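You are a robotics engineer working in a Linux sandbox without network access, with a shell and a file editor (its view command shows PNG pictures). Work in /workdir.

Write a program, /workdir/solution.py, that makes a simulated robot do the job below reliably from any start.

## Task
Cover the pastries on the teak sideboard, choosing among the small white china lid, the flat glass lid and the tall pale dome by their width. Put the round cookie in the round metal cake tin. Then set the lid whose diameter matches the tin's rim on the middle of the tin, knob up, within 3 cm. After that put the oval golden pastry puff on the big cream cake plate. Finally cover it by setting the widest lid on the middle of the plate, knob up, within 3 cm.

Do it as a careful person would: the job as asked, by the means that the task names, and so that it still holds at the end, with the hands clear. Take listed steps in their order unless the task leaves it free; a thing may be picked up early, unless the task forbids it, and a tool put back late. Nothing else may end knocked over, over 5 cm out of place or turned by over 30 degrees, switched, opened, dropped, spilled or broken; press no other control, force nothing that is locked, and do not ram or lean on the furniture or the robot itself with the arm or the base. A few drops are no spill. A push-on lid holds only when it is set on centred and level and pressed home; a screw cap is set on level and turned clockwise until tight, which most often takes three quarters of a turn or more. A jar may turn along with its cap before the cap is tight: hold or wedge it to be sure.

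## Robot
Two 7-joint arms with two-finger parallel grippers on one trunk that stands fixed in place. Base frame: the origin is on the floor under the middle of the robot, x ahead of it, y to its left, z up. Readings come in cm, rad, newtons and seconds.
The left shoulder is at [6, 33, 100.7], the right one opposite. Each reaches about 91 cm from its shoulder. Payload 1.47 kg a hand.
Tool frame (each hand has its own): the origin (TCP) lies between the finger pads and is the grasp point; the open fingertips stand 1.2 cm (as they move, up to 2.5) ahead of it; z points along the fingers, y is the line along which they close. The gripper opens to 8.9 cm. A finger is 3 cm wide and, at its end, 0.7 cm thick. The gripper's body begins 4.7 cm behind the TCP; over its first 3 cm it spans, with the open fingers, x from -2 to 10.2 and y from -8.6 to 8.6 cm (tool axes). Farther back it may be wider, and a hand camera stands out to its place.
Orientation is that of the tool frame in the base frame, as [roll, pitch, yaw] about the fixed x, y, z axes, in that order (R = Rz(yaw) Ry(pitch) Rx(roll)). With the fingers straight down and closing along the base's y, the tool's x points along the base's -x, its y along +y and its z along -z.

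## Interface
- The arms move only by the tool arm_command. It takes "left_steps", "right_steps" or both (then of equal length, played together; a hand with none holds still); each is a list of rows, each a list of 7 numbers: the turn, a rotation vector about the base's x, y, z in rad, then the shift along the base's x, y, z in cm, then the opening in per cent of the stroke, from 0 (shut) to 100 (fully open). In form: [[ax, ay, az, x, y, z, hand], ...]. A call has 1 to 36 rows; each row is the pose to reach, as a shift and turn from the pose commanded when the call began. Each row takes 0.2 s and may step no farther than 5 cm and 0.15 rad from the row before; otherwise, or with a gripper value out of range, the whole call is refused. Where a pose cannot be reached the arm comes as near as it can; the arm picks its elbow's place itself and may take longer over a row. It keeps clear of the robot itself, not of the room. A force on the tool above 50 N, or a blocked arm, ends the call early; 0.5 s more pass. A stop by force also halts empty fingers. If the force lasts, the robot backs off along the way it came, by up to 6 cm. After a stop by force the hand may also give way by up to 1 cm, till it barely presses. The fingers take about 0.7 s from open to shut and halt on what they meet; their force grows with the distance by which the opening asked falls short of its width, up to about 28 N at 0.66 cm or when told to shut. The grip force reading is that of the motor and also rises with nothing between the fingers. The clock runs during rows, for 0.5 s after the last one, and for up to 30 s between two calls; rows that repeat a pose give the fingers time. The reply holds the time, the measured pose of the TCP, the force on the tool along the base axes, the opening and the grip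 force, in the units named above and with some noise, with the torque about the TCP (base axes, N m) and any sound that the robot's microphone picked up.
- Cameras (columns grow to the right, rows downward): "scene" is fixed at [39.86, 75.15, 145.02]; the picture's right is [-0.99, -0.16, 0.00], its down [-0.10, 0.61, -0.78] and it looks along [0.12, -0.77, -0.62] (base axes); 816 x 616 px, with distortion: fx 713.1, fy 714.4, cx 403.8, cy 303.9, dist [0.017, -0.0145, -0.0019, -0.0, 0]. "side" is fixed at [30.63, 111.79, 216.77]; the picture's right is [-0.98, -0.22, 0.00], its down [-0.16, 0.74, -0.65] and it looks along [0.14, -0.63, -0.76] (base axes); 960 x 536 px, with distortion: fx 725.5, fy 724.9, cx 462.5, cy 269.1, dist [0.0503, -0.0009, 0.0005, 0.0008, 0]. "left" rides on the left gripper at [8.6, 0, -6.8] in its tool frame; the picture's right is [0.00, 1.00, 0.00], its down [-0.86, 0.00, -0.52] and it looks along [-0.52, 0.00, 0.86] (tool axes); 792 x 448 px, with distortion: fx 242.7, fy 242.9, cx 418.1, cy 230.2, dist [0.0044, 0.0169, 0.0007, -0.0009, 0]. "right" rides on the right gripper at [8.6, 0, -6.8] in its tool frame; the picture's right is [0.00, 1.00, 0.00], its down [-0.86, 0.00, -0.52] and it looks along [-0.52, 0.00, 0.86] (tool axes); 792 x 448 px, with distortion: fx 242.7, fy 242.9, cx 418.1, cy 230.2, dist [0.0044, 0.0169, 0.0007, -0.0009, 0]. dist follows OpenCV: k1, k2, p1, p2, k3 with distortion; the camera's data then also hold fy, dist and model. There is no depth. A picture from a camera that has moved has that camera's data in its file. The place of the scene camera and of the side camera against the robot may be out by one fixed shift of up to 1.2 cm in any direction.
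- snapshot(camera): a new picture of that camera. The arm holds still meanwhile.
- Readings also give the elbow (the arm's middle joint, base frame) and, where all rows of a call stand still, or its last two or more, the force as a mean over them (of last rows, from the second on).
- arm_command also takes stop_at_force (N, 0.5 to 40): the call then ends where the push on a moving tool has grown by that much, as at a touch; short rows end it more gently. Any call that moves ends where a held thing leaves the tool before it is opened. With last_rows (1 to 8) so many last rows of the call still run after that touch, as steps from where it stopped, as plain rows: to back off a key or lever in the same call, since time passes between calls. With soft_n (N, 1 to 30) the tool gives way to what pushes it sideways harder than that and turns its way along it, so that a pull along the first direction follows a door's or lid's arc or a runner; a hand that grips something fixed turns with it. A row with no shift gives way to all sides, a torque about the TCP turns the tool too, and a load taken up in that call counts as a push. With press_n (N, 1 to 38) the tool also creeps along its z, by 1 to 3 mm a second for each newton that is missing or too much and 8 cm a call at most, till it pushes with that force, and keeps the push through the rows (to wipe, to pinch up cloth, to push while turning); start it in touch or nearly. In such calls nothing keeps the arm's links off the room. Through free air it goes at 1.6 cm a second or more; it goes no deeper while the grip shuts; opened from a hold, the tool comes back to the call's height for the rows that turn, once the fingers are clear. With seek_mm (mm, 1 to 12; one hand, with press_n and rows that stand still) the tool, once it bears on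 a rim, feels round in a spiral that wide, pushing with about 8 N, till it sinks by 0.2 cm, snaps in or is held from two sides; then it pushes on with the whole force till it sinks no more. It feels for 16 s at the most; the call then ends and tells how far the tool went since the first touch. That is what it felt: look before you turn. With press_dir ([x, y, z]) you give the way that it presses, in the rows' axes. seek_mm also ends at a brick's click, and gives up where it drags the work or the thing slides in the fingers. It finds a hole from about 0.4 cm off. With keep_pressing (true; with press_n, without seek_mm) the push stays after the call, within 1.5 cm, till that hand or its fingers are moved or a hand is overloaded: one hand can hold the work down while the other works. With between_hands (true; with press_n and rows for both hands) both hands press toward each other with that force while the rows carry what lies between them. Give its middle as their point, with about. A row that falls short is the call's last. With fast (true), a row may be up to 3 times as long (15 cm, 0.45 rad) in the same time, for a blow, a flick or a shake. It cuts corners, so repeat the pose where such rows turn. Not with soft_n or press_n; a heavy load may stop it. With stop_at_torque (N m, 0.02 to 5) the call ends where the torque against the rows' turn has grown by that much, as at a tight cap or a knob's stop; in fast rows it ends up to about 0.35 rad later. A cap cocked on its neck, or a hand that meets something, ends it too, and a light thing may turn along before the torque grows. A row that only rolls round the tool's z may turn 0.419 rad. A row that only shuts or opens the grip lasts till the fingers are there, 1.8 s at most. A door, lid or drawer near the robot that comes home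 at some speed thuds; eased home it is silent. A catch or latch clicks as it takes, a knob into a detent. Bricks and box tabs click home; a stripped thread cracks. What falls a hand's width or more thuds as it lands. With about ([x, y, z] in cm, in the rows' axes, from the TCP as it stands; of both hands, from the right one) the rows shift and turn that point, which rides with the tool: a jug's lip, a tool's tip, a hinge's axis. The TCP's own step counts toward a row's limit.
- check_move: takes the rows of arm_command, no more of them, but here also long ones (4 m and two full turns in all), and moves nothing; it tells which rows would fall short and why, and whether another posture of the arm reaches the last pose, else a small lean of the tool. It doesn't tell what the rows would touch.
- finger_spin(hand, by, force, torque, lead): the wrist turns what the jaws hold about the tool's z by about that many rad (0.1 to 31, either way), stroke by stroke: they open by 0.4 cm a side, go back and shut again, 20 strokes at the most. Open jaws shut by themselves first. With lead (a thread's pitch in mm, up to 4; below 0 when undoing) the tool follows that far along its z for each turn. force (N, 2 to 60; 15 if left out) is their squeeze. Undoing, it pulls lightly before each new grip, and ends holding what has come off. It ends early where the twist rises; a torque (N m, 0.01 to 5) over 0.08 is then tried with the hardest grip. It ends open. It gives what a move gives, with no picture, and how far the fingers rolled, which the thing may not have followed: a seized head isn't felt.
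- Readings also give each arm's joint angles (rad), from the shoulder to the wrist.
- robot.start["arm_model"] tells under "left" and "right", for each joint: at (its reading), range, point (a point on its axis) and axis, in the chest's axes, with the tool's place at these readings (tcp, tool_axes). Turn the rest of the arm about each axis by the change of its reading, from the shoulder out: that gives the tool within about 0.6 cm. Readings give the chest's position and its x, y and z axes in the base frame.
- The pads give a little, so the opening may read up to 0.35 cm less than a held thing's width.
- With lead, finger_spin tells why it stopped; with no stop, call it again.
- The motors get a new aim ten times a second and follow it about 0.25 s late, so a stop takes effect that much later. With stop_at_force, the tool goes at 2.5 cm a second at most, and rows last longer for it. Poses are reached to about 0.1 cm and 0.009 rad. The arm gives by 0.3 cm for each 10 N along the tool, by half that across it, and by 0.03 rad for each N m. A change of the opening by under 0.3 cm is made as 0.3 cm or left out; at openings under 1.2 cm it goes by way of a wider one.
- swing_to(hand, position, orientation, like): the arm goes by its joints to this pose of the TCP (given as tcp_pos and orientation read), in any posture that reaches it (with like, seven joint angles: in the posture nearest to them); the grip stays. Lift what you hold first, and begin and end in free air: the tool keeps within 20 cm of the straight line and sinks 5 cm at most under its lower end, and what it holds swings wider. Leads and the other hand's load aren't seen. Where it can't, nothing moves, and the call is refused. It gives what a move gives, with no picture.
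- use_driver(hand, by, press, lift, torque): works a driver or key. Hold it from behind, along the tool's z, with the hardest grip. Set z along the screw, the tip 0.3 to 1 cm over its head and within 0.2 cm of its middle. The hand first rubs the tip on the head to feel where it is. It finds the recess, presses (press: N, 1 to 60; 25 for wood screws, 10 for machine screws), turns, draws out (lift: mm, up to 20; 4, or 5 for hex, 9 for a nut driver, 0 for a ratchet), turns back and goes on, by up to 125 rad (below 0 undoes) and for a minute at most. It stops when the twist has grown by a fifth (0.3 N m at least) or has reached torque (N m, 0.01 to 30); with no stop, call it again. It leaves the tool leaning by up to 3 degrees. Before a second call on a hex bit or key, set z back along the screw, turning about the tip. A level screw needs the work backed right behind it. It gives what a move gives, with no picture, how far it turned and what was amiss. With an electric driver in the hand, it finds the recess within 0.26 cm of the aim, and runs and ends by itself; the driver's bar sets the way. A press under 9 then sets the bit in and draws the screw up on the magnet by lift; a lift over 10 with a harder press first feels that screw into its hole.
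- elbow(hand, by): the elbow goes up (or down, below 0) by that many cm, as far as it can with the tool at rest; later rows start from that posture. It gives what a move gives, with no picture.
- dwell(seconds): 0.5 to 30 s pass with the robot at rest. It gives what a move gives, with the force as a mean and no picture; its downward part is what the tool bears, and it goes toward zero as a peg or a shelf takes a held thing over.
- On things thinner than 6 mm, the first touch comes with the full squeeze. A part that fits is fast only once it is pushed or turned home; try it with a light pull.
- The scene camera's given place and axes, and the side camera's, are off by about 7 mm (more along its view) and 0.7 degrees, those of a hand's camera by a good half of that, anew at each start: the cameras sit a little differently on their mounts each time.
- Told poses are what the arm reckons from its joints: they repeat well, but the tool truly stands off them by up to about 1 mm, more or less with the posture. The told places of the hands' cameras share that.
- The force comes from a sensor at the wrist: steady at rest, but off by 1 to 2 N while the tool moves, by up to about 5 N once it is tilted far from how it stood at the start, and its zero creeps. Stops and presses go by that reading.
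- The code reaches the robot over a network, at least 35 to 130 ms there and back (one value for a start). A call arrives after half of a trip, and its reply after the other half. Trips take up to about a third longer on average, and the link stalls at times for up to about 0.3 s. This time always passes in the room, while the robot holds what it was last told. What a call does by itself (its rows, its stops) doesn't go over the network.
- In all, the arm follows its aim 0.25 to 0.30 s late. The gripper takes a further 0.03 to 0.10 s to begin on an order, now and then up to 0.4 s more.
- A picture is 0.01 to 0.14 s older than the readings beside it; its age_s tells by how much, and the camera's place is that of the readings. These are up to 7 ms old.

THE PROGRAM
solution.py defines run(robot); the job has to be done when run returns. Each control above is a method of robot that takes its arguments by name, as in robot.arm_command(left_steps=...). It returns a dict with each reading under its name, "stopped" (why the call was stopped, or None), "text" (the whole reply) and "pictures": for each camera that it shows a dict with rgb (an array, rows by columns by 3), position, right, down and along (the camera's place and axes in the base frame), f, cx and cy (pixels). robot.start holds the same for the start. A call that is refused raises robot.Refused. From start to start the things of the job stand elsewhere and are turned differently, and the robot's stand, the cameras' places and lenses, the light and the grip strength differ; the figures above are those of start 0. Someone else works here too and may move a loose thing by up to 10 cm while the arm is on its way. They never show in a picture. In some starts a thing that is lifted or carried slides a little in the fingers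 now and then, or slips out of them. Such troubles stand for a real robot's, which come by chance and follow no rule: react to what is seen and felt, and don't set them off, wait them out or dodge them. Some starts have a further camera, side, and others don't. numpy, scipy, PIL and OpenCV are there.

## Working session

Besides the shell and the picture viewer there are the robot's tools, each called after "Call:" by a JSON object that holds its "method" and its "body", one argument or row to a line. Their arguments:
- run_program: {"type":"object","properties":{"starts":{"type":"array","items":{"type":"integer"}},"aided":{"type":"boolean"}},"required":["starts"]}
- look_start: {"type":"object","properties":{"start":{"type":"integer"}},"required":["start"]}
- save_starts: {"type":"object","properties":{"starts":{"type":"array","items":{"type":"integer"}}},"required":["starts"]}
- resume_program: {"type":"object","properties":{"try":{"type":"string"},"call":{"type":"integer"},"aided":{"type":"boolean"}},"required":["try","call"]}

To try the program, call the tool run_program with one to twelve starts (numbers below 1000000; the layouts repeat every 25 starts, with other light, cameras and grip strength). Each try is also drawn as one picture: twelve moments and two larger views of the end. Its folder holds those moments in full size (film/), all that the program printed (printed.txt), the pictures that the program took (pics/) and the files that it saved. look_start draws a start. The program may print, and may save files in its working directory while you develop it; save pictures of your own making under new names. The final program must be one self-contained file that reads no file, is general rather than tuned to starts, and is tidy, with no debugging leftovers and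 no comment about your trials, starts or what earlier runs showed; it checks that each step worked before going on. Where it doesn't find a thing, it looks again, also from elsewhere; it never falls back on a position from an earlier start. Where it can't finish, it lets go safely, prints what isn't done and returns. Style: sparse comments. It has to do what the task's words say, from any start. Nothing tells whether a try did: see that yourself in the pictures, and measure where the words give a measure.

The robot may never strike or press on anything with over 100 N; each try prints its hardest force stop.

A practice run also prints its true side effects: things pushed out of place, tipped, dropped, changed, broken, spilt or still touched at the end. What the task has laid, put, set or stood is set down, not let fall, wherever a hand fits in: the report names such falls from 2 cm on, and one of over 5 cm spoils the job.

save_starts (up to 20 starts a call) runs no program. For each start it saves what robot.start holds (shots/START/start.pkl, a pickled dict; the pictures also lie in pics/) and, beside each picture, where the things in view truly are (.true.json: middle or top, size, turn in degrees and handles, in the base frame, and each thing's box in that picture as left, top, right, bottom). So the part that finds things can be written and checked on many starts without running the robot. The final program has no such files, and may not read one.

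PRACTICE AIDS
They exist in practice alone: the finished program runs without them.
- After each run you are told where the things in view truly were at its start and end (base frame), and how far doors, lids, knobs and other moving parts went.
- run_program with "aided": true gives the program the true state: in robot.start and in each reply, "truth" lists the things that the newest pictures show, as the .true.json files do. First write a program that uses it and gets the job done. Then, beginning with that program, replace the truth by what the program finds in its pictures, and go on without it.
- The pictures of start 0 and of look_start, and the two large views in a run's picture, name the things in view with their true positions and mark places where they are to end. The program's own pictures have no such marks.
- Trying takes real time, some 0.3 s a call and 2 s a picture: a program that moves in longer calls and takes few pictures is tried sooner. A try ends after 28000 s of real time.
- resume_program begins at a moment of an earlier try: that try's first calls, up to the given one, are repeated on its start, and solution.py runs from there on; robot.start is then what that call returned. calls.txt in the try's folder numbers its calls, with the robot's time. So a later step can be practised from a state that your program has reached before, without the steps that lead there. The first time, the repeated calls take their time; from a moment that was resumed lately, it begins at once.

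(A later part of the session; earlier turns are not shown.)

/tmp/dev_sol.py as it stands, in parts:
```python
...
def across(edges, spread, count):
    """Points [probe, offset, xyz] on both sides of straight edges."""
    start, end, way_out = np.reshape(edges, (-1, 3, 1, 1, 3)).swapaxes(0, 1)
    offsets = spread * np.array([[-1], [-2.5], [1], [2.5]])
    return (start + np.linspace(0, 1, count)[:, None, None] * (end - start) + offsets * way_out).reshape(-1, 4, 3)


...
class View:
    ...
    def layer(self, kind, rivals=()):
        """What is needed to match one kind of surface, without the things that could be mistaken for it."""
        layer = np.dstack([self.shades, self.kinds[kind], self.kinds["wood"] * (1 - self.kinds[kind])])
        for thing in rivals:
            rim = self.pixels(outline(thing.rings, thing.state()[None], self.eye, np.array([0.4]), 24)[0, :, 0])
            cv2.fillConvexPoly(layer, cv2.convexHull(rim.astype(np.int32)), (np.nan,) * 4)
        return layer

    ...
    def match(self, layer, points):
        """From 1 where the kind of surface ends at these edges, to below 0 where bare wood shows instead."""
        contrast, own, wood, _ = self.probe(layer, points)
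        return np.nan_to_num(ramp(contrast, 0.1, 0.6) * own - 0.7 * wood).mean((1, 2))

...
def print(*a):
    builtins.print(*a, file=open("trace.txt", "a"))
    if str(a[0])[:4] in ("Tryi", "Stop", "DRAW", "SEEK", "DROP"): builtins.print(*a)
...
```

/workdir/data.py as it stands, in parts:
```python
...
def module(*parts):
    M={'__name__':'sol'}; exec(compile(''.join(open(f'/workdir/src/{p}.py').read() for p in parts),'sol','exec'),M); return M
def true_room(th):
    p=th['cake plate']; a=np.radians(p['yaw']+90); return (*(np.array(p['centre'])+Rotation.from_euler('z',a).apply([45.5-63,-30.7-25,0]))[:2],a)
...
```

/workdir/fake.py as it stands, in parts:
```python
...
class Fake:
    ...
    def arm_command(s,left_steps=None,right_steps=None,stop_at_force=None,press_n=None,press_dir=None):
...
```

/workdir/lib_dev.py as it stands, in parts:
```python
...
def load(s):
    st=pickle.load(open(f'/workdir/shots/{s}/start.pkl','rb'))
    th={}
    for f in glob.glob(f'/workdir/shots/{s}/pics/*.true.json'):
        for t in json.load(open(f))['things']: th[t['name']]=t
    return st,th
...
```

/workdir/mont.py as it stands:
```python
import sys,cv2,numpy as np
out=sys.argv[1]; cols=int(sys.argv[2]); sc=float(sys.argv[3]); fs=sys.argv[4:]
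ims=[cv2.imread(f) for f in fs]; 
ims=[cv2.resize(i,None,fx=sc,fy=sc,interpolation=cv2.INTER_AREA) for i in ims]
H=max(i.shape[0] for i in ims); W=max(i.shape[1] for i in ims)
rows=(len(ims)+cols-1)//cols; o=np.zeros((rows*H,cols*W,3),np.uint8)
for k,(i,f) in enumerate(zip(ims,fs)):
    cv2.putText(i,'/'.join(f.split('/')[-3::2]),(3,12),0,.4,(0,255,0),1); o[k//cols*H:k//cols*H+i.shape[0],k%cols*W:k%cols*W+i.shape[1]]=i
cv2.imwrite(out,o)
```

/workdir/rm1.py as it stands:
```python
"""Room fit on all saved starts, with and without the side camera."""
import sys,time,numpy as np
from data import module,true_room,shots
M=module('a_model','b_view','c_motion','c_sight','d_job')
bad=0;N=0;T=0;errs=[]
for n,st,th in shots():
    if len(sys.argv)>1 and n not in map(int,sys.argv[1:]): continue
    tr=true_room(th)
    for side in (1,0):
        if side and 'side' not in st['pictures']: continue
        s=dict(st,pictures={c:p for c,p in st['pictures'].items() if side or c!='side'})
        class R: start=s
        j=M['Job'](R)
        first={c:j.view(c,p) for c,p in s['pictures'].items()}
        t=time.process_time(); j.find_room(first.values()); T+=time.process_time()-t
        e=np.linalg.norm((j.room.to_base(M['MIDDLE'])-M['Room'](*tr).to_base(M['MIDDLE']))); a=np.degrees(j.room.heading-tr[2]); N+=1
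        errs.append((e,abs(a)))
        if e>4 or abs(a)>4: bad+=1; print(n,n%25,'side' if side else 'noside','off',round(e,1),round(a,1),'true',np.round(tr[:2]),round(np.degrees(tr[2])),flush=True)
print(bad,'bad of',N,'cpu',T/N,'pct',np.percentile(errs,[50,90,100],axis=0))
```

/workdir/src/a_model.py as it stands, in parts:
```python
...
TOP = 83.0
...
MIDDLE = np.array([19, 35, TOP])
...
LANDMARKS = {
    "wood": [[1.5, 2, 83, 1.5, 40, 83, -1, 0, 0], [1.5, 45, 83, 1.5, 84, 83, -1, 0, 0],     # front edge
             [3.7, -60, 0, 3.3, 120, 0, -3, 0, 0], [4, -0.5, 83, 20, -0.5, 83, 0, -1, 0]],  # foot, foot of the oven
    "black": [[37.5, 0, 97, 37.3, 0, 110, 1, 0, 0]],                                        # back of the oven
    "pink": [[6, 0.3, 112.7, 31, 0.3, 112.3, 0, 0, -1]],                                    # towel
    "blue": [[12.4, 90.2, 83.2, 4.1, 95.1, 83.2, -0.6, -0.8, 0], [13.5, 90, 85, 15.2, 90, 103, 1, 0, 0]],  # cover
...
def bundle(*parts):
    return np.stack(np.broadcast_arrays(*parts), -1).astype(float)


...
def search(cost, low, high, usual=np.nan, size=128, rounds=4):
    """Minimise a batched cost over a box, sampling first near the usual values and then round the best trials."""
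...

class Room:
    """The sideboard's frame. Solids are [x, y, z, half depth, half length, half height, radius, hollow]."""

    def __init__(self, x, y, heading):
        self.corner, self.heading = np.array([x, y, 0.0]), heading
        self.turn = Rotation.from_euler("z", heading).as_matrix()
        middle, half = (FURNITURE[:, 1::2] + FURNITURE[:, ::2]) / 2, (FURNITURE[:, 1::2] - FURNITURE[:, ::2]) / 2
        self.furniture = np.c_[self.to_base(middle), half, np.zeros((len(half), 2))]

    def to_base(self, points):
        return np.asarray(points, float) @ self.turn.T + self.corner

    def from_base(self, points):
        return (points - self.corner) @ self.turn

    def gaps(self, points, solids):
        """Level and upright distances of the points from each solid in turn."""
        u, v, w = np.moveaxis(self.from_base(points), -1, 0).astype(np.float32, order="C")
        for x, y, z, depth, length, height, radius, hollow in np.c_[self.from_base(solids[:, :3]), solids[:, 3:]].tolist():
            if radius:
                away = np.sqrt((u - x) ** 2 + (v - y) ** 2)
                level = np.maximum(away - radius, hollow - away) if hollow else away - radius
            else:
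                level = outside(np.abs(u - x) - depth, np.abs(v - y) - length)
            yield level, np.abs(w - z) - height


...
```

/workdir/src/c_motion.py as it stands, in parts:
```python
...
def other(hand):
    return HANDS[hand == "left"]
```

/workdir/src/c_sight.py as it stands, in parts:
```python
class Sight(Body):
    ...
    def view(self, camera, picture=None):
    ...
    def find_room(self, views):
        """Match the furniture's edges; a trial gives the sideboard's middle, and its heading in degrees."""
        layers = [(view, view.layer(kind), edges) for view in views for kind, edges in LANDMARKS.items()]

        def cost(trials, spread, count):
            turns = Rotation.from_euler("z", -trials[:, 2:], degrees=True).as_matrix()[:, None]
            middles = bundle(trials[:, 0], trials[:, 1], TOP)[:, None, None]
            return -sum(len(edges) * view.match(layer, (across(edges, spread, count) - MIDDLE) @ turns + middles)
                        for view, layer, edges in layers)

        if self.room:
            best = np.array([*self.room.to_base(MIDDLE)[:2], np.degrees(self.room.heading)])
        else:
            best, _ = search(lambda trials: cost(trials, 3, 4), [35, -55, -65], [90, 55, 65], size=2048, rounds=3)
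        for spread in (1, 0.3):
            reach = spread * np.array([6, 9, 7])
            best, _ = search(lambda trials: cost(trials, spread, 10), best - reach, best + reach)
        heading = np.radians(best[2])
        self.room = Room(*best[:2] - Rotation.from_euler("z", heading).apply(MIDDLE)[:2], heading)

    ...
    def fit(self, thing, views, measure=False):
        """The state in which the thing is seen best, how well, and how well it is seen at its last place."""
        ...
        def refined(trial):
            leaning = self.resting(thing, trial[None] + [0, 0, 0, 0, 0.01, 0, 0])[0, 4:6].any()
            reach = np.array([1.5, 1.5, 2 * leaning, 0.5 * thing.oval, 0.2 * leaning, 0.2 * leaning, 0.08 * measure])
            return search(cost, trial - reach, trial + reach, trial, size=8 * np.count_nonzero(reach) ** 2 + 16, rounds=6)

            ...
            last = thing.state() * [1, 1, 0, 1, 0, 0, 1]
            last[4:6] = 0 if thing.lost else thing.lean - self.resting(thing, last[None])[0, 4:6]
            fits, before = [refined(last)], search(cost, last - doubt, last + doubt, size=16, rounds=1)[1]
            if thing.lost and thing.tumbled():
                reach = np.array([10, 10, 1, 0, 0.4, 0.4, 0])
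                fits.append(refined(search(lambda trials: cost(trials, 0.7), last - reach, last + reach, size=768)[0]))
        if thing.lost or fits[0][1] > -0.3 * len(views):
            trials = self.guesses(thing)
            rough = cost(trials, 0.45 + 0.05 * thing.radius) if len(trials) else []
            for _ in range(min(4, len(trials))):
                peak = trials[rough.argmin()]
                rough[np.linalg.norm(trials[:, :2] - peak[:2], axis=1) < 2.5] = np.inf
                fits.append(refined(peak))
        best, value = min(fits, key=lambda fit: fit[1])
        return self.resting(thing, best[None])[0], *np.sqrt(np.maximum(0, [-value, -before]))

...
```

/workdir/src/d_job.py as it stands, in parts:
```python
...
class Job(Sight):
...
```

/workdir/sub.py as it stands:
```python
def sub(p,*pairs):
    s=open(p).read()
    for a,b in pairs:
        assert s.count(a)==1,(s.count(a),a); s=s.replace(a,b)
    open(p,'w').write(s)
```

```bash
cd /workdir; cat > rm2.py <<'E'
import sys,time,numpy as np,cv2
from data import module,true_room,shots,load
from scipy.spatial.transform import Rotation
M=module('a_model','b_view','c_motion','c_sight','d_job'); globals().update({k:v for k,v in M.items() if not k.startswith('__')})
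for n,side in ((2010,1),(2010,0),(10,0),(260,0),(616,0)):
    st,th=load(n); tr=true_room(th)
    s=dict(st,pictures={c:p for c,p in st['pictures'].items() if side or c!='side'})
    class R: start=s
    j=Job(R)
    first={c:j.view(c,p) for c,p in s['pictures'].items()}
    j.find_room(first.values())
    layers = [(view, view.layer(kind), edges) for view in first.values() for kind, edges in LANDMARKS.items()]
    def cost(trials, spread, count):
        turns = Rotation.from_euler("z", -trials[:, 2:], degrees=True).as_matrix()[:, None]
        middles = bundle(trials[:, 0], trials[:, 1], TOP)[:, None, None]
        return -sum(len(edges) * view.match(layer, (across(edges, spread, count) - MIDDLE) @ turns + middles) for view, layer, edges in layers)
    f=np.array([*j.room.to_base(MIDDLE)[:2],np.degrees(j.room.heading)]); t=np.array([*Room(*tr).to_base(MIDDLE)[:2],np.degrees(tr[2])])
    j.room=Room(*tr); j.find_room(first.values()); g=np.array([*j.room.to_base(MIDDLE)[:2],np.degrees(j.room.heading)])
    print(n,side,'found',f,'true',t,'from true',g)
    for sp,c in((3,4),(2,6),(1,10),(.3,10)): print('  ',sp,cost(np.array([f,t,g]),sp,c))
E
python rm2.py; python mont.py m.png 2 0.8 shots/2010/pics/000_scene.png shots/2010/pics/000_side.png shots/2010/pics/000_left.png shots/2010/pics/000_right.png
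```

```text
2010 1 found [ 80.39 -15.18 -65.68] true [ 52.22 -39.   -45.  ] from true [ 52.32 -39.28 -45.01]
   3 [-4.   -4.69 -4.82]
   2 [-4.39 -6.57 -6.67]
   1 [-3.96 -8.61 -8.37]
   0.3 [-2.25 -5.8  -7.19]
2010 0 found [ 72.34 -13.8  -64.59] true [ 52.22 -39.   -45.  ] from true [ 52.37 -39.42 -44.82]
   3 [-3.82 -4.28 -4.31]
   2 [-3.65 -5.75 -5.53]
   1 [-2.87 -7.16 -6.98]
   0.3 [-2.22 -4.64 -6.21]
10 0 found [ 80.46 -11.14 -45.09] true [ 52.22 -39.   -45.  ] from true [ 52.3  -38.92 -45.4 ]
   3 [-3.55 -4.39 -3.98]
   2 [-4.15 -6.29 -6.31]
   1 [-4.21 -7.47 -7.2 ]
   0.3 [-4.12 -6.3  -6.81]
260 0 found [ 55.34 -34.23 -46.44] true [ 52.22 -39.   -45.  ] from true [ 55.42 -34.22 -46.61]
   3 [-4.99 -5.87 -4.93]
   2 [-6.35 -7.29 -6.32]
   1 [-6.83 -7.09 -6.83]
   0.3 [-5.19 -5.48 -5.23]
616 0 found [60.97  7.12  0.2 ] true [64.5  4.3  0. ] from true [60.96  7.46  0.07]
   3 [-6.01 -6.78 -5.65]
   2 [-6.5  -7.66 -6.36]
   1 [-7.29 -7.88 -7.14]
   0.3 [-6.68 -5.73 -7.03]
```

View /workdir/m.png

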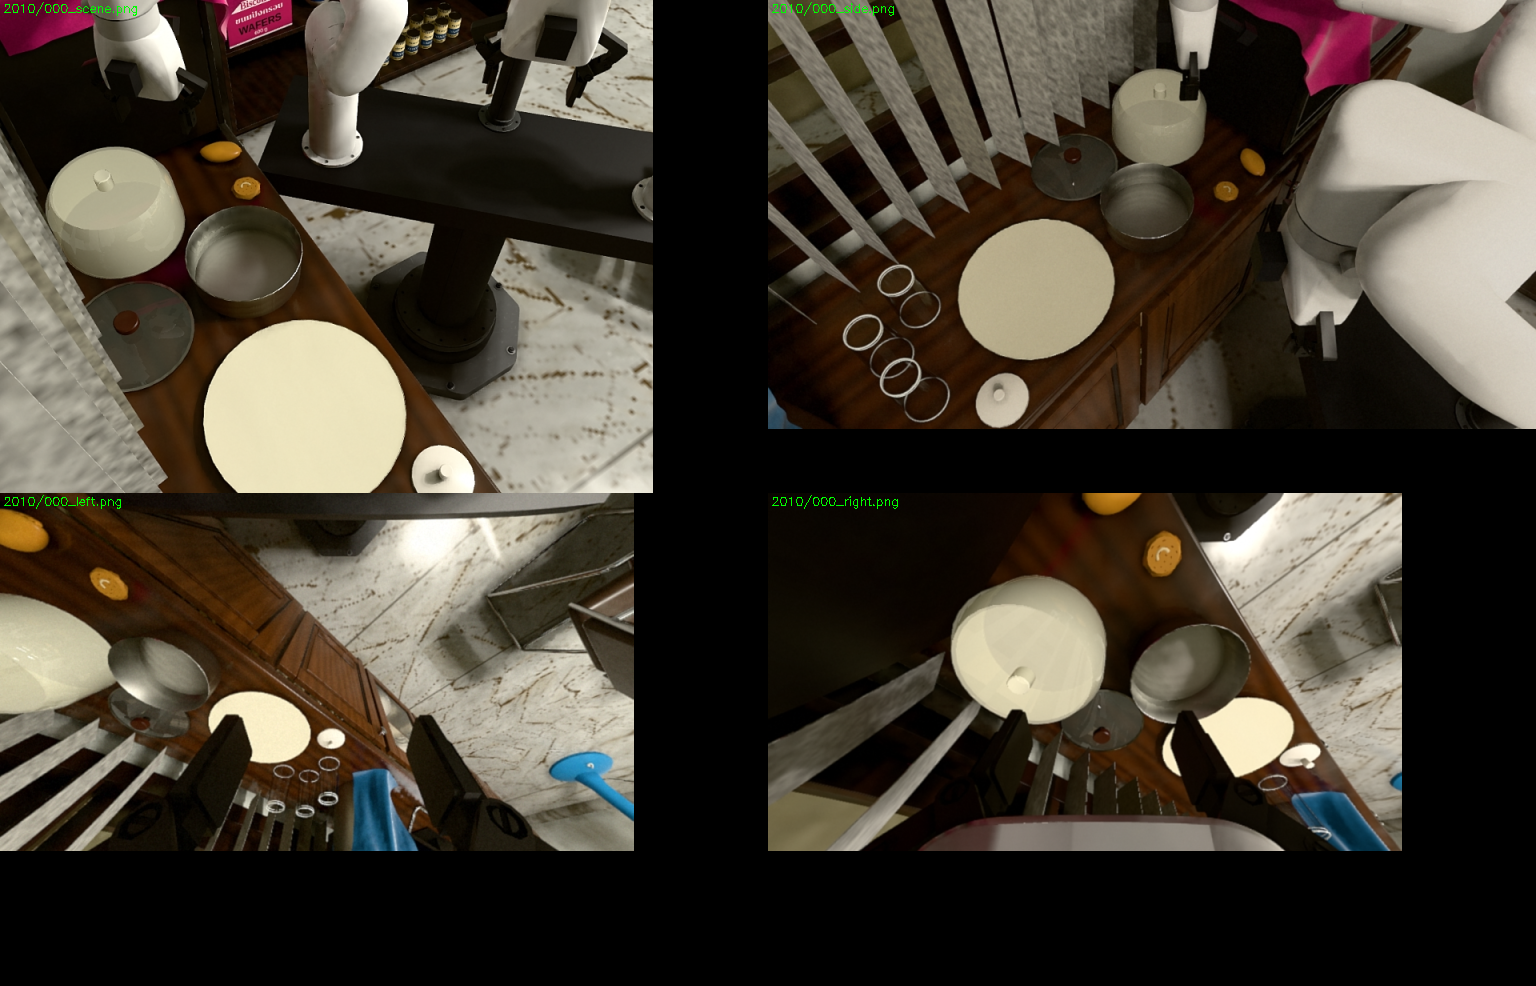

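```bash
cd /workdir; cat > /tmp/e.py <<'E'
from sub import sub
sub('src/a_model.py',('''class Room:
''','''def peaks(trials, costs, count, apart):
    """The best trials that lie well apart from each other."""
    found = []
    while len(found) < count and np.isfinite(costs).any():
        found.append(trials[costs.argmin()])
        costs = np.where(np.linalg.norm((trials - found[-1])[:, :len(apart)] / apart, axis=1) < 1, np.inf, costs)
    return found


class Room:
'''))
sub('src/c_sight.py',('''        if self.room:
            best = np.array([*self.room.to_base(MIDDLE)[:2], np.degrees(self.room.heading)])
        else:
            best, _ = search(lambda trials: cost(trials, 3, 4), [35, -55, -65], [90, 55, 65], size=2048, rounds=3)
        for spread in (1, 0.3):
            reach = spread * np.array([6, 9, 7])
            best, _ = search(lambda trials: cost(trials, spread, 10), best - reach, best + reach)
        heading = np.radians(best[2])
''','''        def refined(trial, spread):
            reach = spread * np.array([6, 9, 7])
            return search(lambda trials: cost(trials, spread, 10), trial - reach, trial + reach, trial)

        if self.room:
            rough = [np.array([*self.room.to_base(MIDDLE)[:2], np.degrees(self.room.heading)])]
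        else:
            grid = np.mgrid[35:90:3.0, -55:56:5, -66:67:4].reshape(3, -1).T
            rough = peaks(grid, cost(grid, 2.5, 4), 10, [7, 7, 7])
        best, _ = min((refined(trial, 1) for trial in rough), key=lambda fit: fit[1])
        best, _ = refined(best, 0.3)
        heading = np.radians(best[2])
'''),('''            rough = cost(trials, 0.45 + 0.05 * thing.radius) if len(trials) else []
            for _ in range(min(4, len(trials))):
                peak = trials[rough.argmin()]
                rough[np.linalg.norm(trials[:, :2] - peak[:2], axis=1) < 2.5] = np.inf
                fits.append(refined(peak))
''','''            if len(trials):
                fits += map(refined, peaks(trials, cost(trials, 0.45 + 0.05 * thing.radius), 4, [2.5, 2.5]))
'''))
E
PYTHONPATH=. python /tmp/e.py; OMP_NUM_THREADS=1 python rm1.py
```

```text
260 10 side off 5.6 -0.6 true [ 14. -50.] -45
616 16 noside off 4.6 0.1 true [ 46. -31.] 0
2 bad of 142 cpu 2.415950985992958 pct [[0.74 0.41]
 [1.53 0.85]
 [5.64 1.93]]
```

```bash
cd /workdir; sed -i 's/for n,side in .*/for n,side in ((260,1),(616,0),(616,1)):/' rm2.py; python rm2.py; python mont.py m.png 2 0.8 shots/616/pics/000_scene.png shots/616/pics/000_side.png shots/616/pics/000_left.png shots/616/pics/000_right.png
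```

```text
260 1 found [ 54.8  -33.98 -45.63] true [ 52.22 -39.   -45.  ] from true [ 53.24 -35.96 -44.04]
   3 [-7.86 -6.91 -7.02]
   2 [-9.47 -9.13 -9.12]
   1 [-9.85 -8.39 -9.45]
   0.3 [-6.43 -5.3  -7.4 ]
616 0 found [60.96  7.2   0.15] true [64.5  4.3  0. ] from true [60.95  7.73 -0.03]
   3 [-5.95 -6.78 -5.92]
   2 [-6.47 -7.66 -6.39]
   1 [-7.27 -7.88 -6.99]
   0.3 [-6.78 -5.73 -7.04]
616 1 found [65.1   5.39 -0.33] true [64.5  4.3  0. ] from true [65.21  4.96  0.07]
   3 [-8.9  -9.48 -8.97]
   2 [-10.39 -10.79 -10.32]
   1 [-11.13 -10.65 -11.11]
   0.3 [-6.5  -6.1  -6.46]
```

View /workdir/m.png

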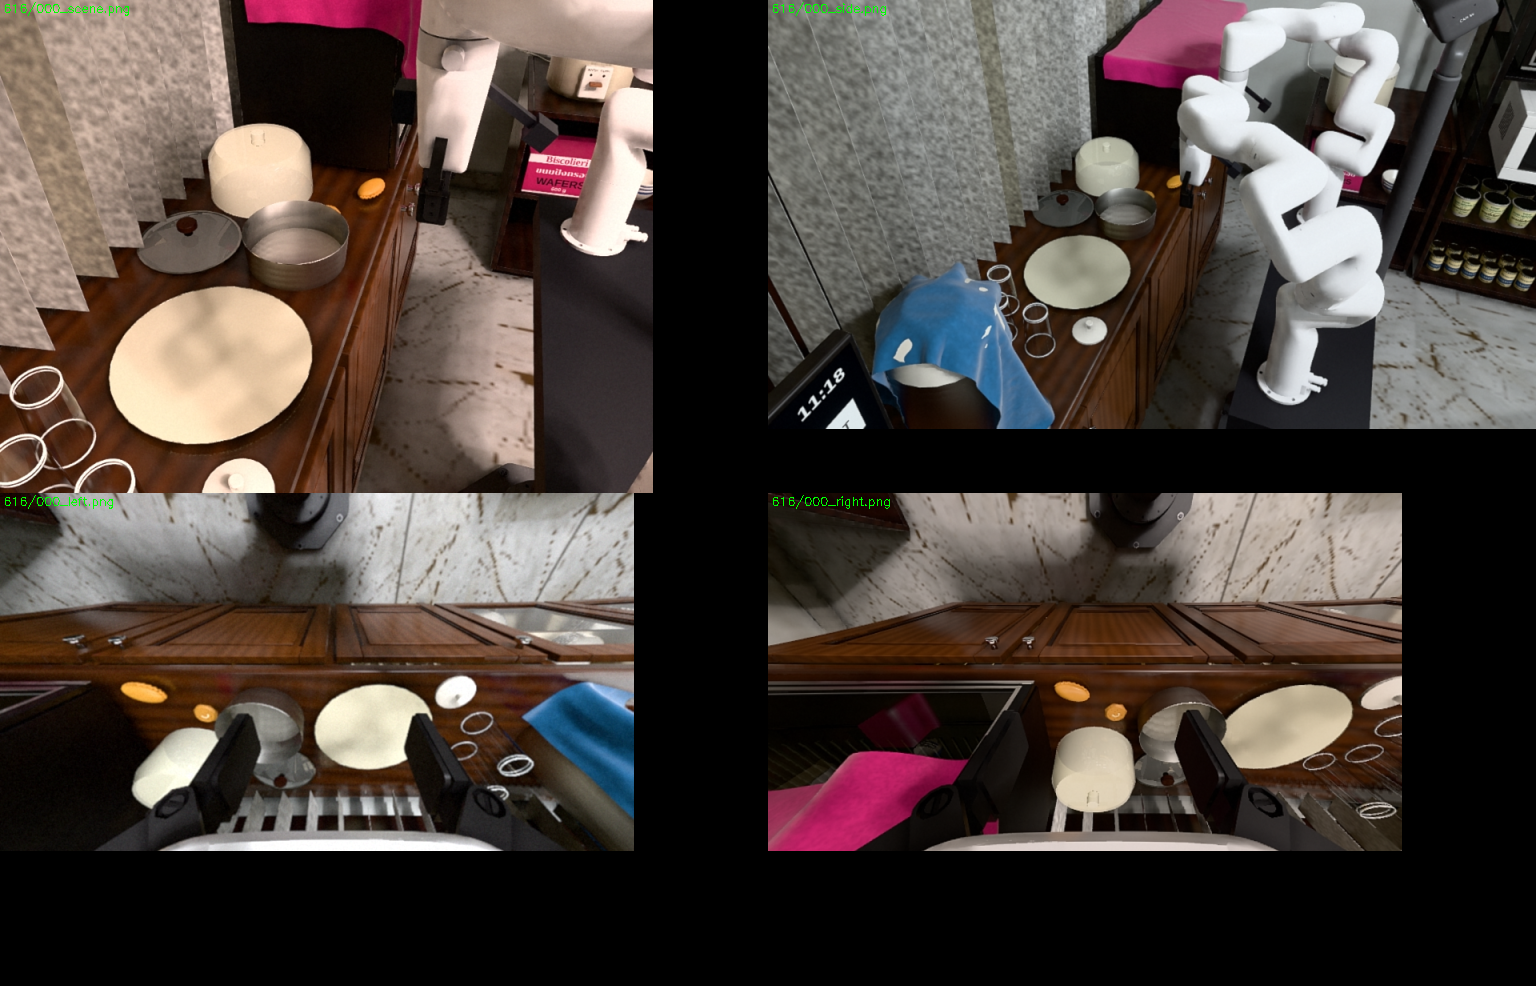

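```bash
cd /workdir; ls runs/036_start2021; sed -n 66,125p runs/036_start2021/calls.txt | cut -c1-260; cat runs/036_start2021/printed.txt; cat src/dev.py | head -70; cat src/aided_tail.py
```

```text
calls.txt
film
film.png
pics
printed.txt
solution.py
66 94.1 s snapshot
67 94.3 s snapshot
68 102.1 s arm_command
69 102.2 s snapshot
70 102.3 s snapshot
71 102.4 s snapshot
72 106.8 s arm_command
73 106.9 s snapshot
74 109.0 s arm_command
75 109.0 s snapshot
76 109.1 s snapshot
77 109.3 s snapshot
78 112.1 s arm_command
79 113.7 s arm_command
80 115.5 s arm_command
81 116.5 s arm_command
82 117.6 s arm_command
83 118.8 s arm_command
84 119.6 s arm_command
85 122.3 s arm_command
86 123.3 s arm_command
87 125.5 s arm_command
88 128.3 s arm_command
89 129.3 s arm_command
90 130.7 s arm_command
91 130.7 s snapshot
92 130.8 s snapshot
93 130.9 s snapshot
94 134.8 s arm_command
95 134.8 s snapshot
96 134.9 s snapshot
97 135.1 s snapshot
98 139.3 s arm_command
99 139.4 s snapshot
100 141.5 s arm_command
101 141.5 s snapshot
102 141.6 s snapshot
103 141.7 s snapshot
104 143.7 s arm_command
105 145.1 s arm_command
106 146.4 s arm_command
107 147.4 s arm_command
108 148.5 s arm_command
109 149.5 s arm_command
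110 151.1 s arm_command
111 156.2 s arm_command
112 156.2 s snapshot
113 156.3 s snapshot
114 156.5 s snapshot
115 157.4 s arm_command
116 159.8 s arm_command
117 162.7 s arm_command
118 163.7 s arm_command
119 165.0 s arm_command
120 165.0 s snapshot
121 165.1 s snapshot
122 165.2 s snapshot
123 171.5 s arm_command
124 171.5 s snapshot
125 171.6 s snapshot


# ---- development only ----
import pickle, time, builtins
np.set_printoptions(precision=2, suppress=True, linewidth=200)
ARM_MODEL = {'left': {'at': [0.8676, -0.30264, -0.21555, 1.80868, -0.06336, 1.62909, -2.48378], 'range': [[-3.05433, 3.05433], [-2.02458, 2.05949], [-3.05433, 3.05433], [-0.05236, 3.15905], [-3.05433, 3.05433], [-1.65806, 3.10669], [-3.05433, 3.05433]], 'point': [[6.0, 33.0, 0.0], [6.0, 33.0, 0.0], [0.35, 39.66, 27.97], [4.38, 36.65, 29.5], [31.38, 16.41, 39.21], [31.38, 16.41, 39.21], [37.39, 11.76, 29.5]], 'axis': [[0.0, 0.0, -1.0], [0.7628, 0.6466, 0.0], [0.1927, -0.2273, -0.9546], [0.6132, 0.7874, -0.0637], [-0.7899, 0.6104, -0.058], [0.6115, 0.7913, -0.0005], [0.0005, 0.0003, 1.0]], 'slides': [False, False, False, False, False, False, False], 'tcp': [37.38, 11.76, 14.52], 'tool_axes': [[-1.0, 0.0001, 0.0005], [0.0001, 1.0, -0.0003], [-0.0005, -0.0003, -1.0]]}, 'right': {'at': [0.98489, -0.48014, -0.33982, 2.03331, -0.15446, 1.56486, -2.45987], 'range': [[-3.05433, 3.05433], [-2.02458, 2.05949], [-3.05433, 3.05433], [-0.05236, 3.15905], [-3.05433, 3.05433], [-1.65806, 3.10669], [-3.05433, 3.05433]], 'point': [[6.0, -33.0, 0.0], [6.0, -33.0, 0.0], [-1.48, -44.28, 25.99], [2.4, -41.59, 28.27], [29.78, -20.9, 35.73], [29.78, -20.9, 35.73], [35.68, -16.11, 26.03]], 'axis': [[0.0, 0.0, 1.0], [-0.8332, 0.553, 0.0], [-0.2554, -0.3849, 0.8869], [-0.6221, 0.7677, 0.154], [0.7764, 0.6303, -0.0059], [-0.6303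, 0.7764, 0.0002], [-0.0001, 0.0002, -1.0]], 'slides': [False, False, False, False, False, False, False], 'tcp': [35.68, -16.11, 11.05], 'tool_axes': [[-1.0, -0.0002, 0.0001], [-0.0002, 1.0, 0.0002], [-0.0001, 0.0002, -1.0]]}}
TRUE = {"cookie": "cashew cookie", "puff": "curry puff", "tin": "round cake tin", "plate": "cake plate", "glass lid": "glass pot lid", "dome": "cake dome", "china lid": "china mug lid"}
TRUTH, LOG = {}, []
def print(*a):
    builtins.print(*a, file=open("trace.txt", "a"))
    if str(a[0])[:4] in ("Tryi", "Stop", "DRAW", "SEEK", "DROP"): builtins.print(*a)
class Spy:
    def __init__(self, robot):
        self.robot, self.start, self.Refused, self.n = robot, dict(robot.start), robot.Refused, 0
        if "arm_model" not in self.start:
            self.start.update(arm_model=ARM_MODEL, pictures={})
            for c in ("scene", "left", "right"): self.start["pictures"][c] = self.snapshot(camera=c)["pictures"][c]
        if NO_SIDE: self.start["pictures"] = {c: p for c, p in self.start["pictures"].items() if c != "side"}
        self.note(robot.start)
    def note(self, reply):
        for t in reply.get("truth") or []: TRUTH[t["name"]] = t
        return reply
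    def snapshot(self, **k):
        self.n += 1
        return self.note(self.robot.snapshot(**k))
    def arm_command(self, **k):
        self.n += 1
        return self.robot.arm_command(**k)
def wrap_(cls, name):
    def deco(f):
        old = getattr(cls, name)
        setattr(cls, name, lambda self, *a, **k: f(old, self, *a, **k))
    return deco
@wrap_(Body, "send")
def _(old, self, hand, rows, **g):
    stopped = old(self, hand, rows, **g); r, p = self.reading, self.pose(hand)
    print(f"#{self.robot.n} {r['time']:.1f} {hand[0]} n{len(rows)} {p[:3]} {np.degrees(p[3:]).round()} F{r[hand + '_force']} gap {r[hand + '_finger_gap']} {r[hand + '_finger_force']}N {(stopped or '')[8:110]} {r.get('heard') or ''}")
    return stopped
@wrap_(Sight, "view")
def _(old, self, camera, picture=None):
    start = picture is not None
    picture = picture or self.robot.snapshot(camera=camera)["pictures"][camera]
    LOG.append(dict(cam=camera, n=self.robot.n, start=start, pic={k: v for k, v in picture.items() if k != "rgb"}, held=self.held and self.held.thing.name, truth=dict(TRUTH), errors=dict(self.errors), room=self.room and (*self.room.corner[:2], self.room.heading),
                    known={t.name: (t.at is not None and t.state(), t.lost) for t in self.things}, reading={k: v for k, v in self.reading.items() if k not in ("pictures", "truth", "arm_model")}))
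    pickle.dump(LOG, open("views.pkl", "wb"))
    return old(self, camera, picture)
@wrap_(Sight, "fit")
def _(old, self, thing, views, measure=False):
    t0 = time.process_time(); s, c, b = old(self, thing, views, measure); t = TRUTH.get(TRUE[thing.name])
    print(f"   FIT {thing.name} v{len(views)} #{self.robot.n} {c:.2f} (was {b:.2f}) {s[:3]} yaw {np.degrees(s[3]):.0f} lean {np.degrees(s[4:6]).round()} moved {thing.at is not None and np.linalg.norm(s[:3] - thing.at):.1f}",
          f"err {np.linalg.norm((s[:3] + tipping(s[4:6]) @ [0, 0, t['size'][2] / 2]) - t['centre']):.1f} tilt {t['tilt']}" if t else "", f"cpu {time.process_time() - t0:.1f}")
    return s, c, b
@wrap_(Sight, "seek")
def _(old, self, thing, measure=False):
    print("SEEK", thing.name); return old(self, thing, measure)
@wrap_(Job, "draw_out")
def _(old, self, thing, goal):
    print("DRAW", thing.name, thing.at, goal); return old(self, thing, goal)
@wrap_(Sight, "survey")
def _(old, self):
    old(self); print("ROOM", self.room.corner, np.degrees(self.room.heading).round(1), self.errors, self.trust, [t.width and round(t.width, 1) for t in self.things])
_run = run
def run(robot):
    _run(Spy(robot))
NO_SIDE = False


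_plan = Job.plan_grip
def plan_grip(self, hand, thing, goal, path, size):
    t0 = time.process_time(); g, v = _plan(self, hand, thing, goal, path, size)
    print(f"PLAN {thing.name} {hand} cost {v:.1f} hd {np.degrees(g.heading):.0f} tilt {np.degrees(g.tilt):.0f} roll {np.degrees(g.roll):.0f} swing {np.degrees(g.swing):.0f} shy {g.shy:.1f} short {g.short:.1f} aside {g.aside[:2]} span {g.span:.1f} skew {np.degrees(wrap(2 * (g.heading - thing.yaw)) / 2):.0f} V {np.array([p[0][:2] for p in path[1:3]]).ravel().round(1)} H {self.arch(thing, thing.at + path[-1][0], goal).round()} cpu {time.process_time() - t0:.2f}")
    if v > 40:
        keys = np.stack([self.pose(hand), g.hover(), g.pose(thing.at), *g.drawn_out(), *self.way_over(g, g.drawn_out()[-1], thing.at + path[-1][0], goal)])[None]
        arm = self.arms[hand]; skip = between(keys[:, :2], 9, .5).shape[1] - 1; P = between(keys, 9, .5)
        fr, miss = arm.follow(self.joints(hand), P); mid, rad = arm.spheres([f[:, skip:] for f in fr], np.reshape(thing.opening(g.heading), (1, 1))); out = []
        for i, gp in enumerate(self.room.gaps(mid, self.solids(thing))):
            c = (outside(*gp) - rad)[0]; k = np.unravel_index(c.argmin(), c.shape)
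            if c.min() < 1.5: out.append(f"s{i}:{c.min():.1f}@{k[0]}/b{k[1]}")
        print("PLAN    binds", *out, "miss", miss[0, skip:].max().round(2), "@", miss[0, skip:].argmax(), "of", P.shape[1] - skip)
    return g, v
Job.plan_grip = plan_grip

_choose = Job.choose_grip
def choose_grip(self, thing, goal):
    g, v = _choose(self, thing, goal); print(f"CHOSE {thing.name} {g.hand[0]}{v:.0f}" + "!" * bool(g.shaky())); return g, v
Job.choose_grip = choose_grip
```

```bash
cd /workdir; cat > solution.py <<'E'
def run(robot):
    s = robot.start
    for h in ("left", "right"):
        print(h, s[h + "_tcp_pos"], s[h + "_orientation"], "F", s[h + "_force"], "gap", s[h + "_finger_gap"], "grip", s[h + "_finger_force"], s.get("stopped"))
E
```

```text
(no output)
```

Call:
{"method": "resume_program", "body": {
  "try": "036_start2021",
  "call": 88
}}

```text
start 2021: the program ran to its end; ended at 128 s after 0 calls; force stops 0; side effects: curry puff broken; curry puff is still touched; picture: runs/040_start2021/film.png
truly, at the start (base frame, cm): cashew cookie middle [52.6, -20.1, 83.4], turned -178.0 degrees; round cake tin middle [54.0, -5.0, 86.0], turned -90.0 degrees; glass pot lid middle [74.0, -4.0, 85.2], turned -90.0 degrees; curry puff middle [51.7, -30.4, 84.3], turned 166.0 degrees; cake plate middle [58.0, 20.0, 83.9], turned -90.0 degrees; cake dome middle [67.7, -24.0, 89.5], turned -90.0 degrees; china mug lid middle [47.0, 37.0, 84.5], turned -90.0 degrees; drinking glass middle [56.0, 45.0, 88.8], turned -90.0 degrees; drinking glass middle [70.0, 37.0, 88.8], turned -90.0 degrees
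truly, at the end (base frame, cm): cashew cookie middle [53.8, -5.2, 83.7], turned -177.0 degrees; round cake tin middle [54.0, -5.0, 86.0], turned -90.0 degrees; glass pot lid middle [54.0, -5.1, 91.2], turned -90.0 degrees; curry puff middle [47.7, -22.5, 84.3], turned 168.0 degrees; cake plate middle [58.0, 20.0, 83.9], turned -90.0 degrees; cake dome middle [67.7, -24.0, 89.5], turned -90.0 degrees; big black oven door middle [43.0, -62.4, 103.1], turned to 0.0 degrees (shut 0.0, open 88.0); thai tea box middle [53.0, -15.4, 52.1], turned -82.0 degrees; thai tea box middle [52.8, -29.1, 52.1], turned -97.0 degrees; pink towel middle [51.4, -66.0, 117.3], its own corners [[40.9, -33.8, 103.7], [42.0, -100.9, 104.9], [72.2, -98.2, 113.3], [72.1, -34.3, 113.0]], 69% lying open; thai tea box middle [53.2, -2.1, 52.1], turned -82.0 degrees; teak sideboard eighth door middle [42.0, -17.1, 45.7], turned to 0.0 degrees (shut 0.0, open 100.0)
truly, parts that move: big black oven door turns from 0 (shut) to 88 (open) degrees: 0 at the start, 0 to 0 on the way, 0 at the end; back blind slat turns from -2 (shut) to 70 (open) degrees: 0 at the start, 0 to 0 on the way, 0 at the end; back blind slat turns from -2 (shut) to 70 (open) degrees: 0 at the start, 0 to 0 on the way, 0 at the end; teak sideboard eighth door turns from 0 (shut) to 100 (open) degrees: 0 at the start, 0 to 0 on the way, 0 at the end
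left [47.0, -21.99, 86.36] [2.948, -0.726, -0.066] F [0.2, 0.3, 0.4] gap 3.24 grip 7.0 stopped in row 11 (left hand): the force on the tool changed by as much as was asked; the commanded pose now lies on the row's line, as far along as the tool got
right [26.57, -35.48, 113.38] [-3.142, -0.037, 2.798] F [0.1, 0.2, 0.1] gap 8.88 grip 0.0 stopped in row 11 (left hand): the force on the tool changed by as much as was asked; the commanded pose now lies on the row's line, as far along as the tool got
```

Call:
{"method": "resume_program", "body": {
  "try": "036_start2021",
  "call": 83
}}

```text
start 2021: the program ran to its end; ended at 119 s after 0 calls; force stops 0; side effects: curry puff broken; curry puff is still touched; picture: runs/041_start2021/film.png
truly, at the start (base frame, cm): cashew cookie middle [52.6, -20.1, 83.4], turned -178.0 degrees; round cake tin middle [54.0, -5.0, 86.0], turned -90.0 degrees; glass pot lid middle [74.0, -4.0, 85.2], turned -90.0 degrees; curry puff middle [51.7, -30.4, 84.3], turned 166.0 degrees; cake plate middle [58.0, 20.0, 83.9], turned -90.0 degrees; cake dome middle [67.7, -24.0, 89.5], turned -90.0 degrees; china mug lid middle [47.0, 37.0, 84.5], turned -90.0 degrees; drinking glass middle [56.0, 45.0, 88.8], turned -90.0 degrees; drinking glass middle [70.0, 37.0, 88.8], turned -90.0 degrees
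truly, at the end (base frame, cm): cashew cookie middle [53.8, -5.2, 83.7], turned -177.0 degrees; round cake tin middle [54.0, -5.0, 86.0], turned -90.0 degrees; glass pot lid middle [54.0, -5.1, 91.2], turned -90.0 degrees; curry puff middle [51.7, -30.6, 85.3], turned 154.0 degrees; cake plate middle [58.0, 20.0, 83.9], turned -90.0 degrees; cake dome middle [67.7, -24.0, 89.5], turned -90.0 degrees; big black oven door middle [43.0, -62.4, 103.1], turned to 0.0 degrees (shut 0.0, open 88.0); thai tea box middle [52.8, -29.1, 52.1], turned -97.0 degrees; thai tea box middle [53.0, -15.4, 52.1], turned -82.0 degrees; pink towel middle [51.4, -66.0, 117.3], its own corners [[40.9, -33.8, 103.7], [42.0, -100.9, 104.9], [72.2, -98.2, 113.3], [72.1, -34.3, 113.0]], 69% lying open; teak sideboard eighth door middle [42.0, -17.1, 45.7], turned to 0.0 degrees (shut 0.0, open 100.0)
truly, parts that move: big black oven door turns from 0 (shut) to 88 (open) degrees: 0 at the start, 0 to 0 on the way, 0 at the end; back blind slat turns from -2 (shut) to 70 (open) degrees: 0 at the start, 0 to 0 on the way, 0 at the end; back blind slat turns from -2 (shut) to 70 (open) degrees: 0 at the start, 0 to 0 on the way, 0 at the end; teak sideboard eighth door turns from 0 (shut) to 100 (open) degrees: 0 at the start, 0 to 0 on the way, 0 at the end
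left [51.13, -29.93, 87.34] [2.957, -0.733, -0.323] F [0.2, 0.5, -0.8] gap 3.24 grip 6.9 None
right [26.57, -35.48, 113.38] [-3.142, -0.037, 2.798] F [0.1, 0.2, 0.2] gap 8.88 grip 0.0 None
```

Call:
{"method": "resume_program", "body": {
  "try": "036_start2021",
  "call": 80
}}

```text
start 2021: the program ran to its end; ended at 116 s after 0 calls; force stops 0; side effects: curry puff broken; curry puff is still touched; picture: runs/042_start2021/film.png
truly, at the start (base frame, cm): cashew cookie middle [52.6, -20.1, 83.4], turned -178.0 degrees; round cake tin middle [54.0, -5.0, 86.0], turned -90.0 degrees; glass pot lid middle [74.0, -4.0, 85.2], turned -90.0 degrees; curry puff middle [51.7, -30.4, 84.3], turned 166.0 degrees; cake plate middle [58.0, 20.0, 83.9], turned -90.0 degrees; cake dome middle [67.7, -24.0, 89.5], turned -90.0 degrees; china mug lid middle [47.0, 37.0, 84.5], turned -90.0 degrees; drinking glass middle [56.0, 45.0, 88.8], turned -90.0 degrees; drinking glass middle [70.0, 37.0, 88.8], turned -90.0 degrees
truly, at the end (base frame, cm): cashew cookie middle [53.8, -5.2, 83.7], turned -177.0 degrees; round cake tin middle [54.0, -5.0, 86.0], turned -90.0 degrees; glass pot lid middle [54.0, -5.1, 91.2], turned -90.0 degrees; curry puff middle [51.8, -30.5, 84.3], turned 155.0 degrees; cake plate middle [58.0, 20.0, 83.9], turned -90.0 degrees; cake dome middle [67.7, -24.0, 89.5], turned -90.0 degrees; big black oven door middle [43.0, -62.4, 103.1], turned to 0.0 degrees (shut 0.0, open 88.0); thai tea box middle [52.8, -29.1, 52.1], turned -97.0 degrees; thai tea box middle [53.0, -15.4, 52.1], turned -82.0 degrees; pink towel middle [51.4, -66.0, 117.3], its own corners [[40.9, -33.8, 103.7], [42.0, -100.9, 104.9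], [72.2, -98.2, 113.3], [72.1, -34.3, 113.0]], 69% lying open; teak sideboard eighth door middle [42.0, -17.1, 45.7], turned to 0.0 degrees (shut 0.0, open 100.0); thai tea box middle [53.2, -2.1, 52.1], turned -82.0 degrees
truly, parts that move: big black oven door turns from 0 (shut) to 88 (open) degrees: 0 at the start, 0 to 0 on the way, 0 at the end; back blind slat turns from -2 (shut) to 70 (open) degrees: 0 at the start, 0 to 0 on the way, 0 at the end; back blind slat turns from -2 (shut) to 70 (open) degrees: 0 at the start, 0 to 0 on the way, 0 at the end; teak sideboard eighth door turns from 0 (shut) to 100 (open) degrees: 0 at the start, 0 to 0 on the way, 0 at the end
left [51.16, -29.91, 86.32] [2.957, -0.733, -0.323] F [-0.3, 0.5, -0.2] gap 3.32 grip 2.3 None
right [26.59, -35.48, 113.38] [-3.142, -0.037, 2.798] F [0.1, 0.3, 0.2] gap 8.88 grip 0.0 None
```

Call:
{"method": "resume_program", "body": {
  "try": "036_start2021",
  "call": 78
}}

```text
start 2021: the program ran to its end; ended at 112 s after 0 calls; force stops 0; side effects: curry puff is still touched; picture: runs/043_start2021/film.png
truly, at the start (base frame, cm): cashew cookie middle [52.6, -20.1, 83.4], turned -178.0 degrees; round cake tin middle [54.0, -5.0, 86.0], turned -90.0 degrees; glass pot lid middle [74.0, -4.0, 85.2], turned -90.0 degrees; curry puff middle [51.7, -30.4, 84.3], turned 166.0 degrees; cake plate middle [58.0, 20.0, 83.9], turned -90.0 degrees; cake dome middle [67.7, -24.0, 89.5], turned -90.0 degrees; china mug lid middle [47.0, 37.0, 84.5], turned -90.0 degrees; drinking glass middle [56.0, 45.0, 88.8], turned -90.0 degrees; drinking glass middle [70.0, 37.0, 88.8], turned -90.0 degrees
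truly, at the end (base frame, cm): cashew cookie middle [53.8, -5.2, 83.7], turned -177.0 degrees; round cake tin middle [54.0, -5.0, 86.0], turned -90.0 degrees; glass pot lid middle [54.0, -5.1, 91.2], turned -90.0 degrees; curry puff middle [51.6, -30.5, 84.3], turned 159.0 degrees; cake plate middle [58.0, 20.0, 83.9], turned -90.0 degrees; cake dome middle [67.7, -24.0, 89.5], turned -90.0 degrees; big black oven door middle [43.0, -62.4, 103.1], turned to 0.0 degrees (shut 0.0, open 88.0); thai tea box middle [52.8, -29.1, 52.1], turned -97.0 degrees; thai tea box middle [53.0, -15.4, 52.1], turned -82.0 degrees; pink towel middle [51.4, -66.0, 117.3], its own corners [[40.9, -33.8, 103.7], [42.0, -100.9, 104.9], [72.2, -98.2, 113.3], [72.1, -34.3, 113.0]], 69% lying open; teak sideboard eighth door middle [42.0, -17.1, 45.7], turned to 0.0 degrees (shut 0.0, open 100.0); thai tea box middle [53.2, -2.1, 52.1], turned -82.0 degrees
truly, parts that move: big black oven door turns from 0 (shut) to 88 (open) degrees: 0 at the start, 0 to 0 on the way, 0 at the end; back blind slat turns from -2 (shut) to 70 (open) degrees: 0 at the start, 0 to 0 on the way, 0 at the end; back blind slat turns from -2 (shut) to 70 (open) degrees: 0 at the start, 0 to 0 on the way, 0 at the end; teak sideboard eighth door turns from 0 (shut) to 100 (open) degrees: 0 at the start, 0 to 0 on the way, 0 at the end
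left [51.07, -29.94, 86.19] [2.955, -0.735, -0.321] F [0.2, 0.3, -0.1] gap 3.92 grip 0.1 None
right [26.59, -35.48, 113.38] [-3.142, -0.037, 2.798] F [0.1, 0.4, 0.2] gap 8.88 grip 0.0 None
```

Call:
{"method": "resume_program", "body": {
  "try": "036_start2021",
  "call": 79
}}

```text
start 2021: the program ran to its end; ended at 114 s after 0 calls; force stops 0; side effects: curry puff broken; picture: runs/044_start2021/film.png
truly, at the start (base frame, cm): cashew cookie middle [52.6, -20.1, 83.4], turned -178.0 degrees; round cake tin middle [54.0, -5.0, 86.0], turned -90.0 degrees; glass pot lid middle [74.0, -4.0, 85.2], turned -90.0 degrees; curry puff middle [51.7, -30.4, 84.3], turned 166.0 degrees; cake plate middle [58.0, 20.0, 83.9], turned -90.0 degrees; cake dome middle [67.7, -24.0, 89.5], turned -90.0 degrees; china mug lid middle [47.0, 37.0, 84.5], turned -90.0 degrees; drinking glass middle [56.0, 45.0, 88.8], turned -90.0 degrees; drinking glass middle [70.0, 37.0, 88.8], turned -90.0 degrees
truly, at the end (base frame, cm): cashew cookie middle [53.8, -5.2, 83.7], turned -177.0 degrees; round cake tin middle [54.0, -5.0, 86.0], turned -90.0 degrees; glass pot lid middle [54.0, -5.1, 91.2], turned -90.0 degrees; curry puff middle [51.8, -30.5, 84.3], turned 155.0 degrees; cake plate middle [58.0, 20.0, 83.9], turned -90.0 degrees; cake dome middle [67.7, -24.0, 89.5], turned -90.0 degrees; big black oven door middle [43.0, -62.4, 103.1], turned to 0.0 degrees (shut 0.0, open 88.0); thai tea box middle [52.8, -29.1, 52.1], turned -97.0 degrees; thai tea box middle [53.0, -15.4, 52.1], turned -82.0 degrees; pink towel middle [51.4, -66.0, 117.3], its own corners [[40.9, -33.8, 103.7], [42.0, -100.9, 104.9], [72.2, -98.2, 113.3], [72.1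, -34.3, 113.0]], 69% lying open; teak sideboard eighth door middle [42.0, -17.1, 45.7], turned to 0.0 degrees (shut 0.0, open 100.0); thai tea box middle [53.2, -2.1, 52.1], turned -82.0 degrees
truly, parts that move: big black oven door turns from 0 (shut) to 88 (open) degrees: 0 at the start, 0 to 0 on the way, 0 at the end; teak sideboard eighth door turns from 0 (shut) to 100 (open) degrees: 0 at the start, 0 to 0 on the way, 0 at the end
left [51.17, -29.92, 86.25] [2.957, -0.733, -0.323] F [0.0, 0.5, -0.3] gap 3.72 grip 0.1 stopped in row 1 (left hand): the held thing left the tool; the commanded pose is now the measured one
right [26.59, -35.48, 113.38] [-3.142, -0.037, 2.798] F [0.1, 0.2, 0.1] gap 8.88 grip 0.0 stopped in row 1 (left hand): the held thing left the tool; the commanded pose is now the measured one
```

```bash
cd /workdir; cat > solution.py <<'E'
def run(robot):
    h = "left"
    def gap(g, show=True):
        s = robot.arm_command(left_steps=[[0, 0, 0, 0, 0, 0, 100 * g / 8.88]])
        if show: print(round(g, 2), s[h + "_tcp_pos"], "F", s[h + "_force"], "gap", s[h + "_finger_gap"], "grip", s[h + "_finger_force"], s.get("stopped"), s.get("heard"))
        return s[h + "_finger_force"]
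    g = 3.92
    while g > 2.9:
        g -= 0.15
        gap(g + 0.65, False)
        if gap(g) > 5: break
E
```

```text
(no output)
```

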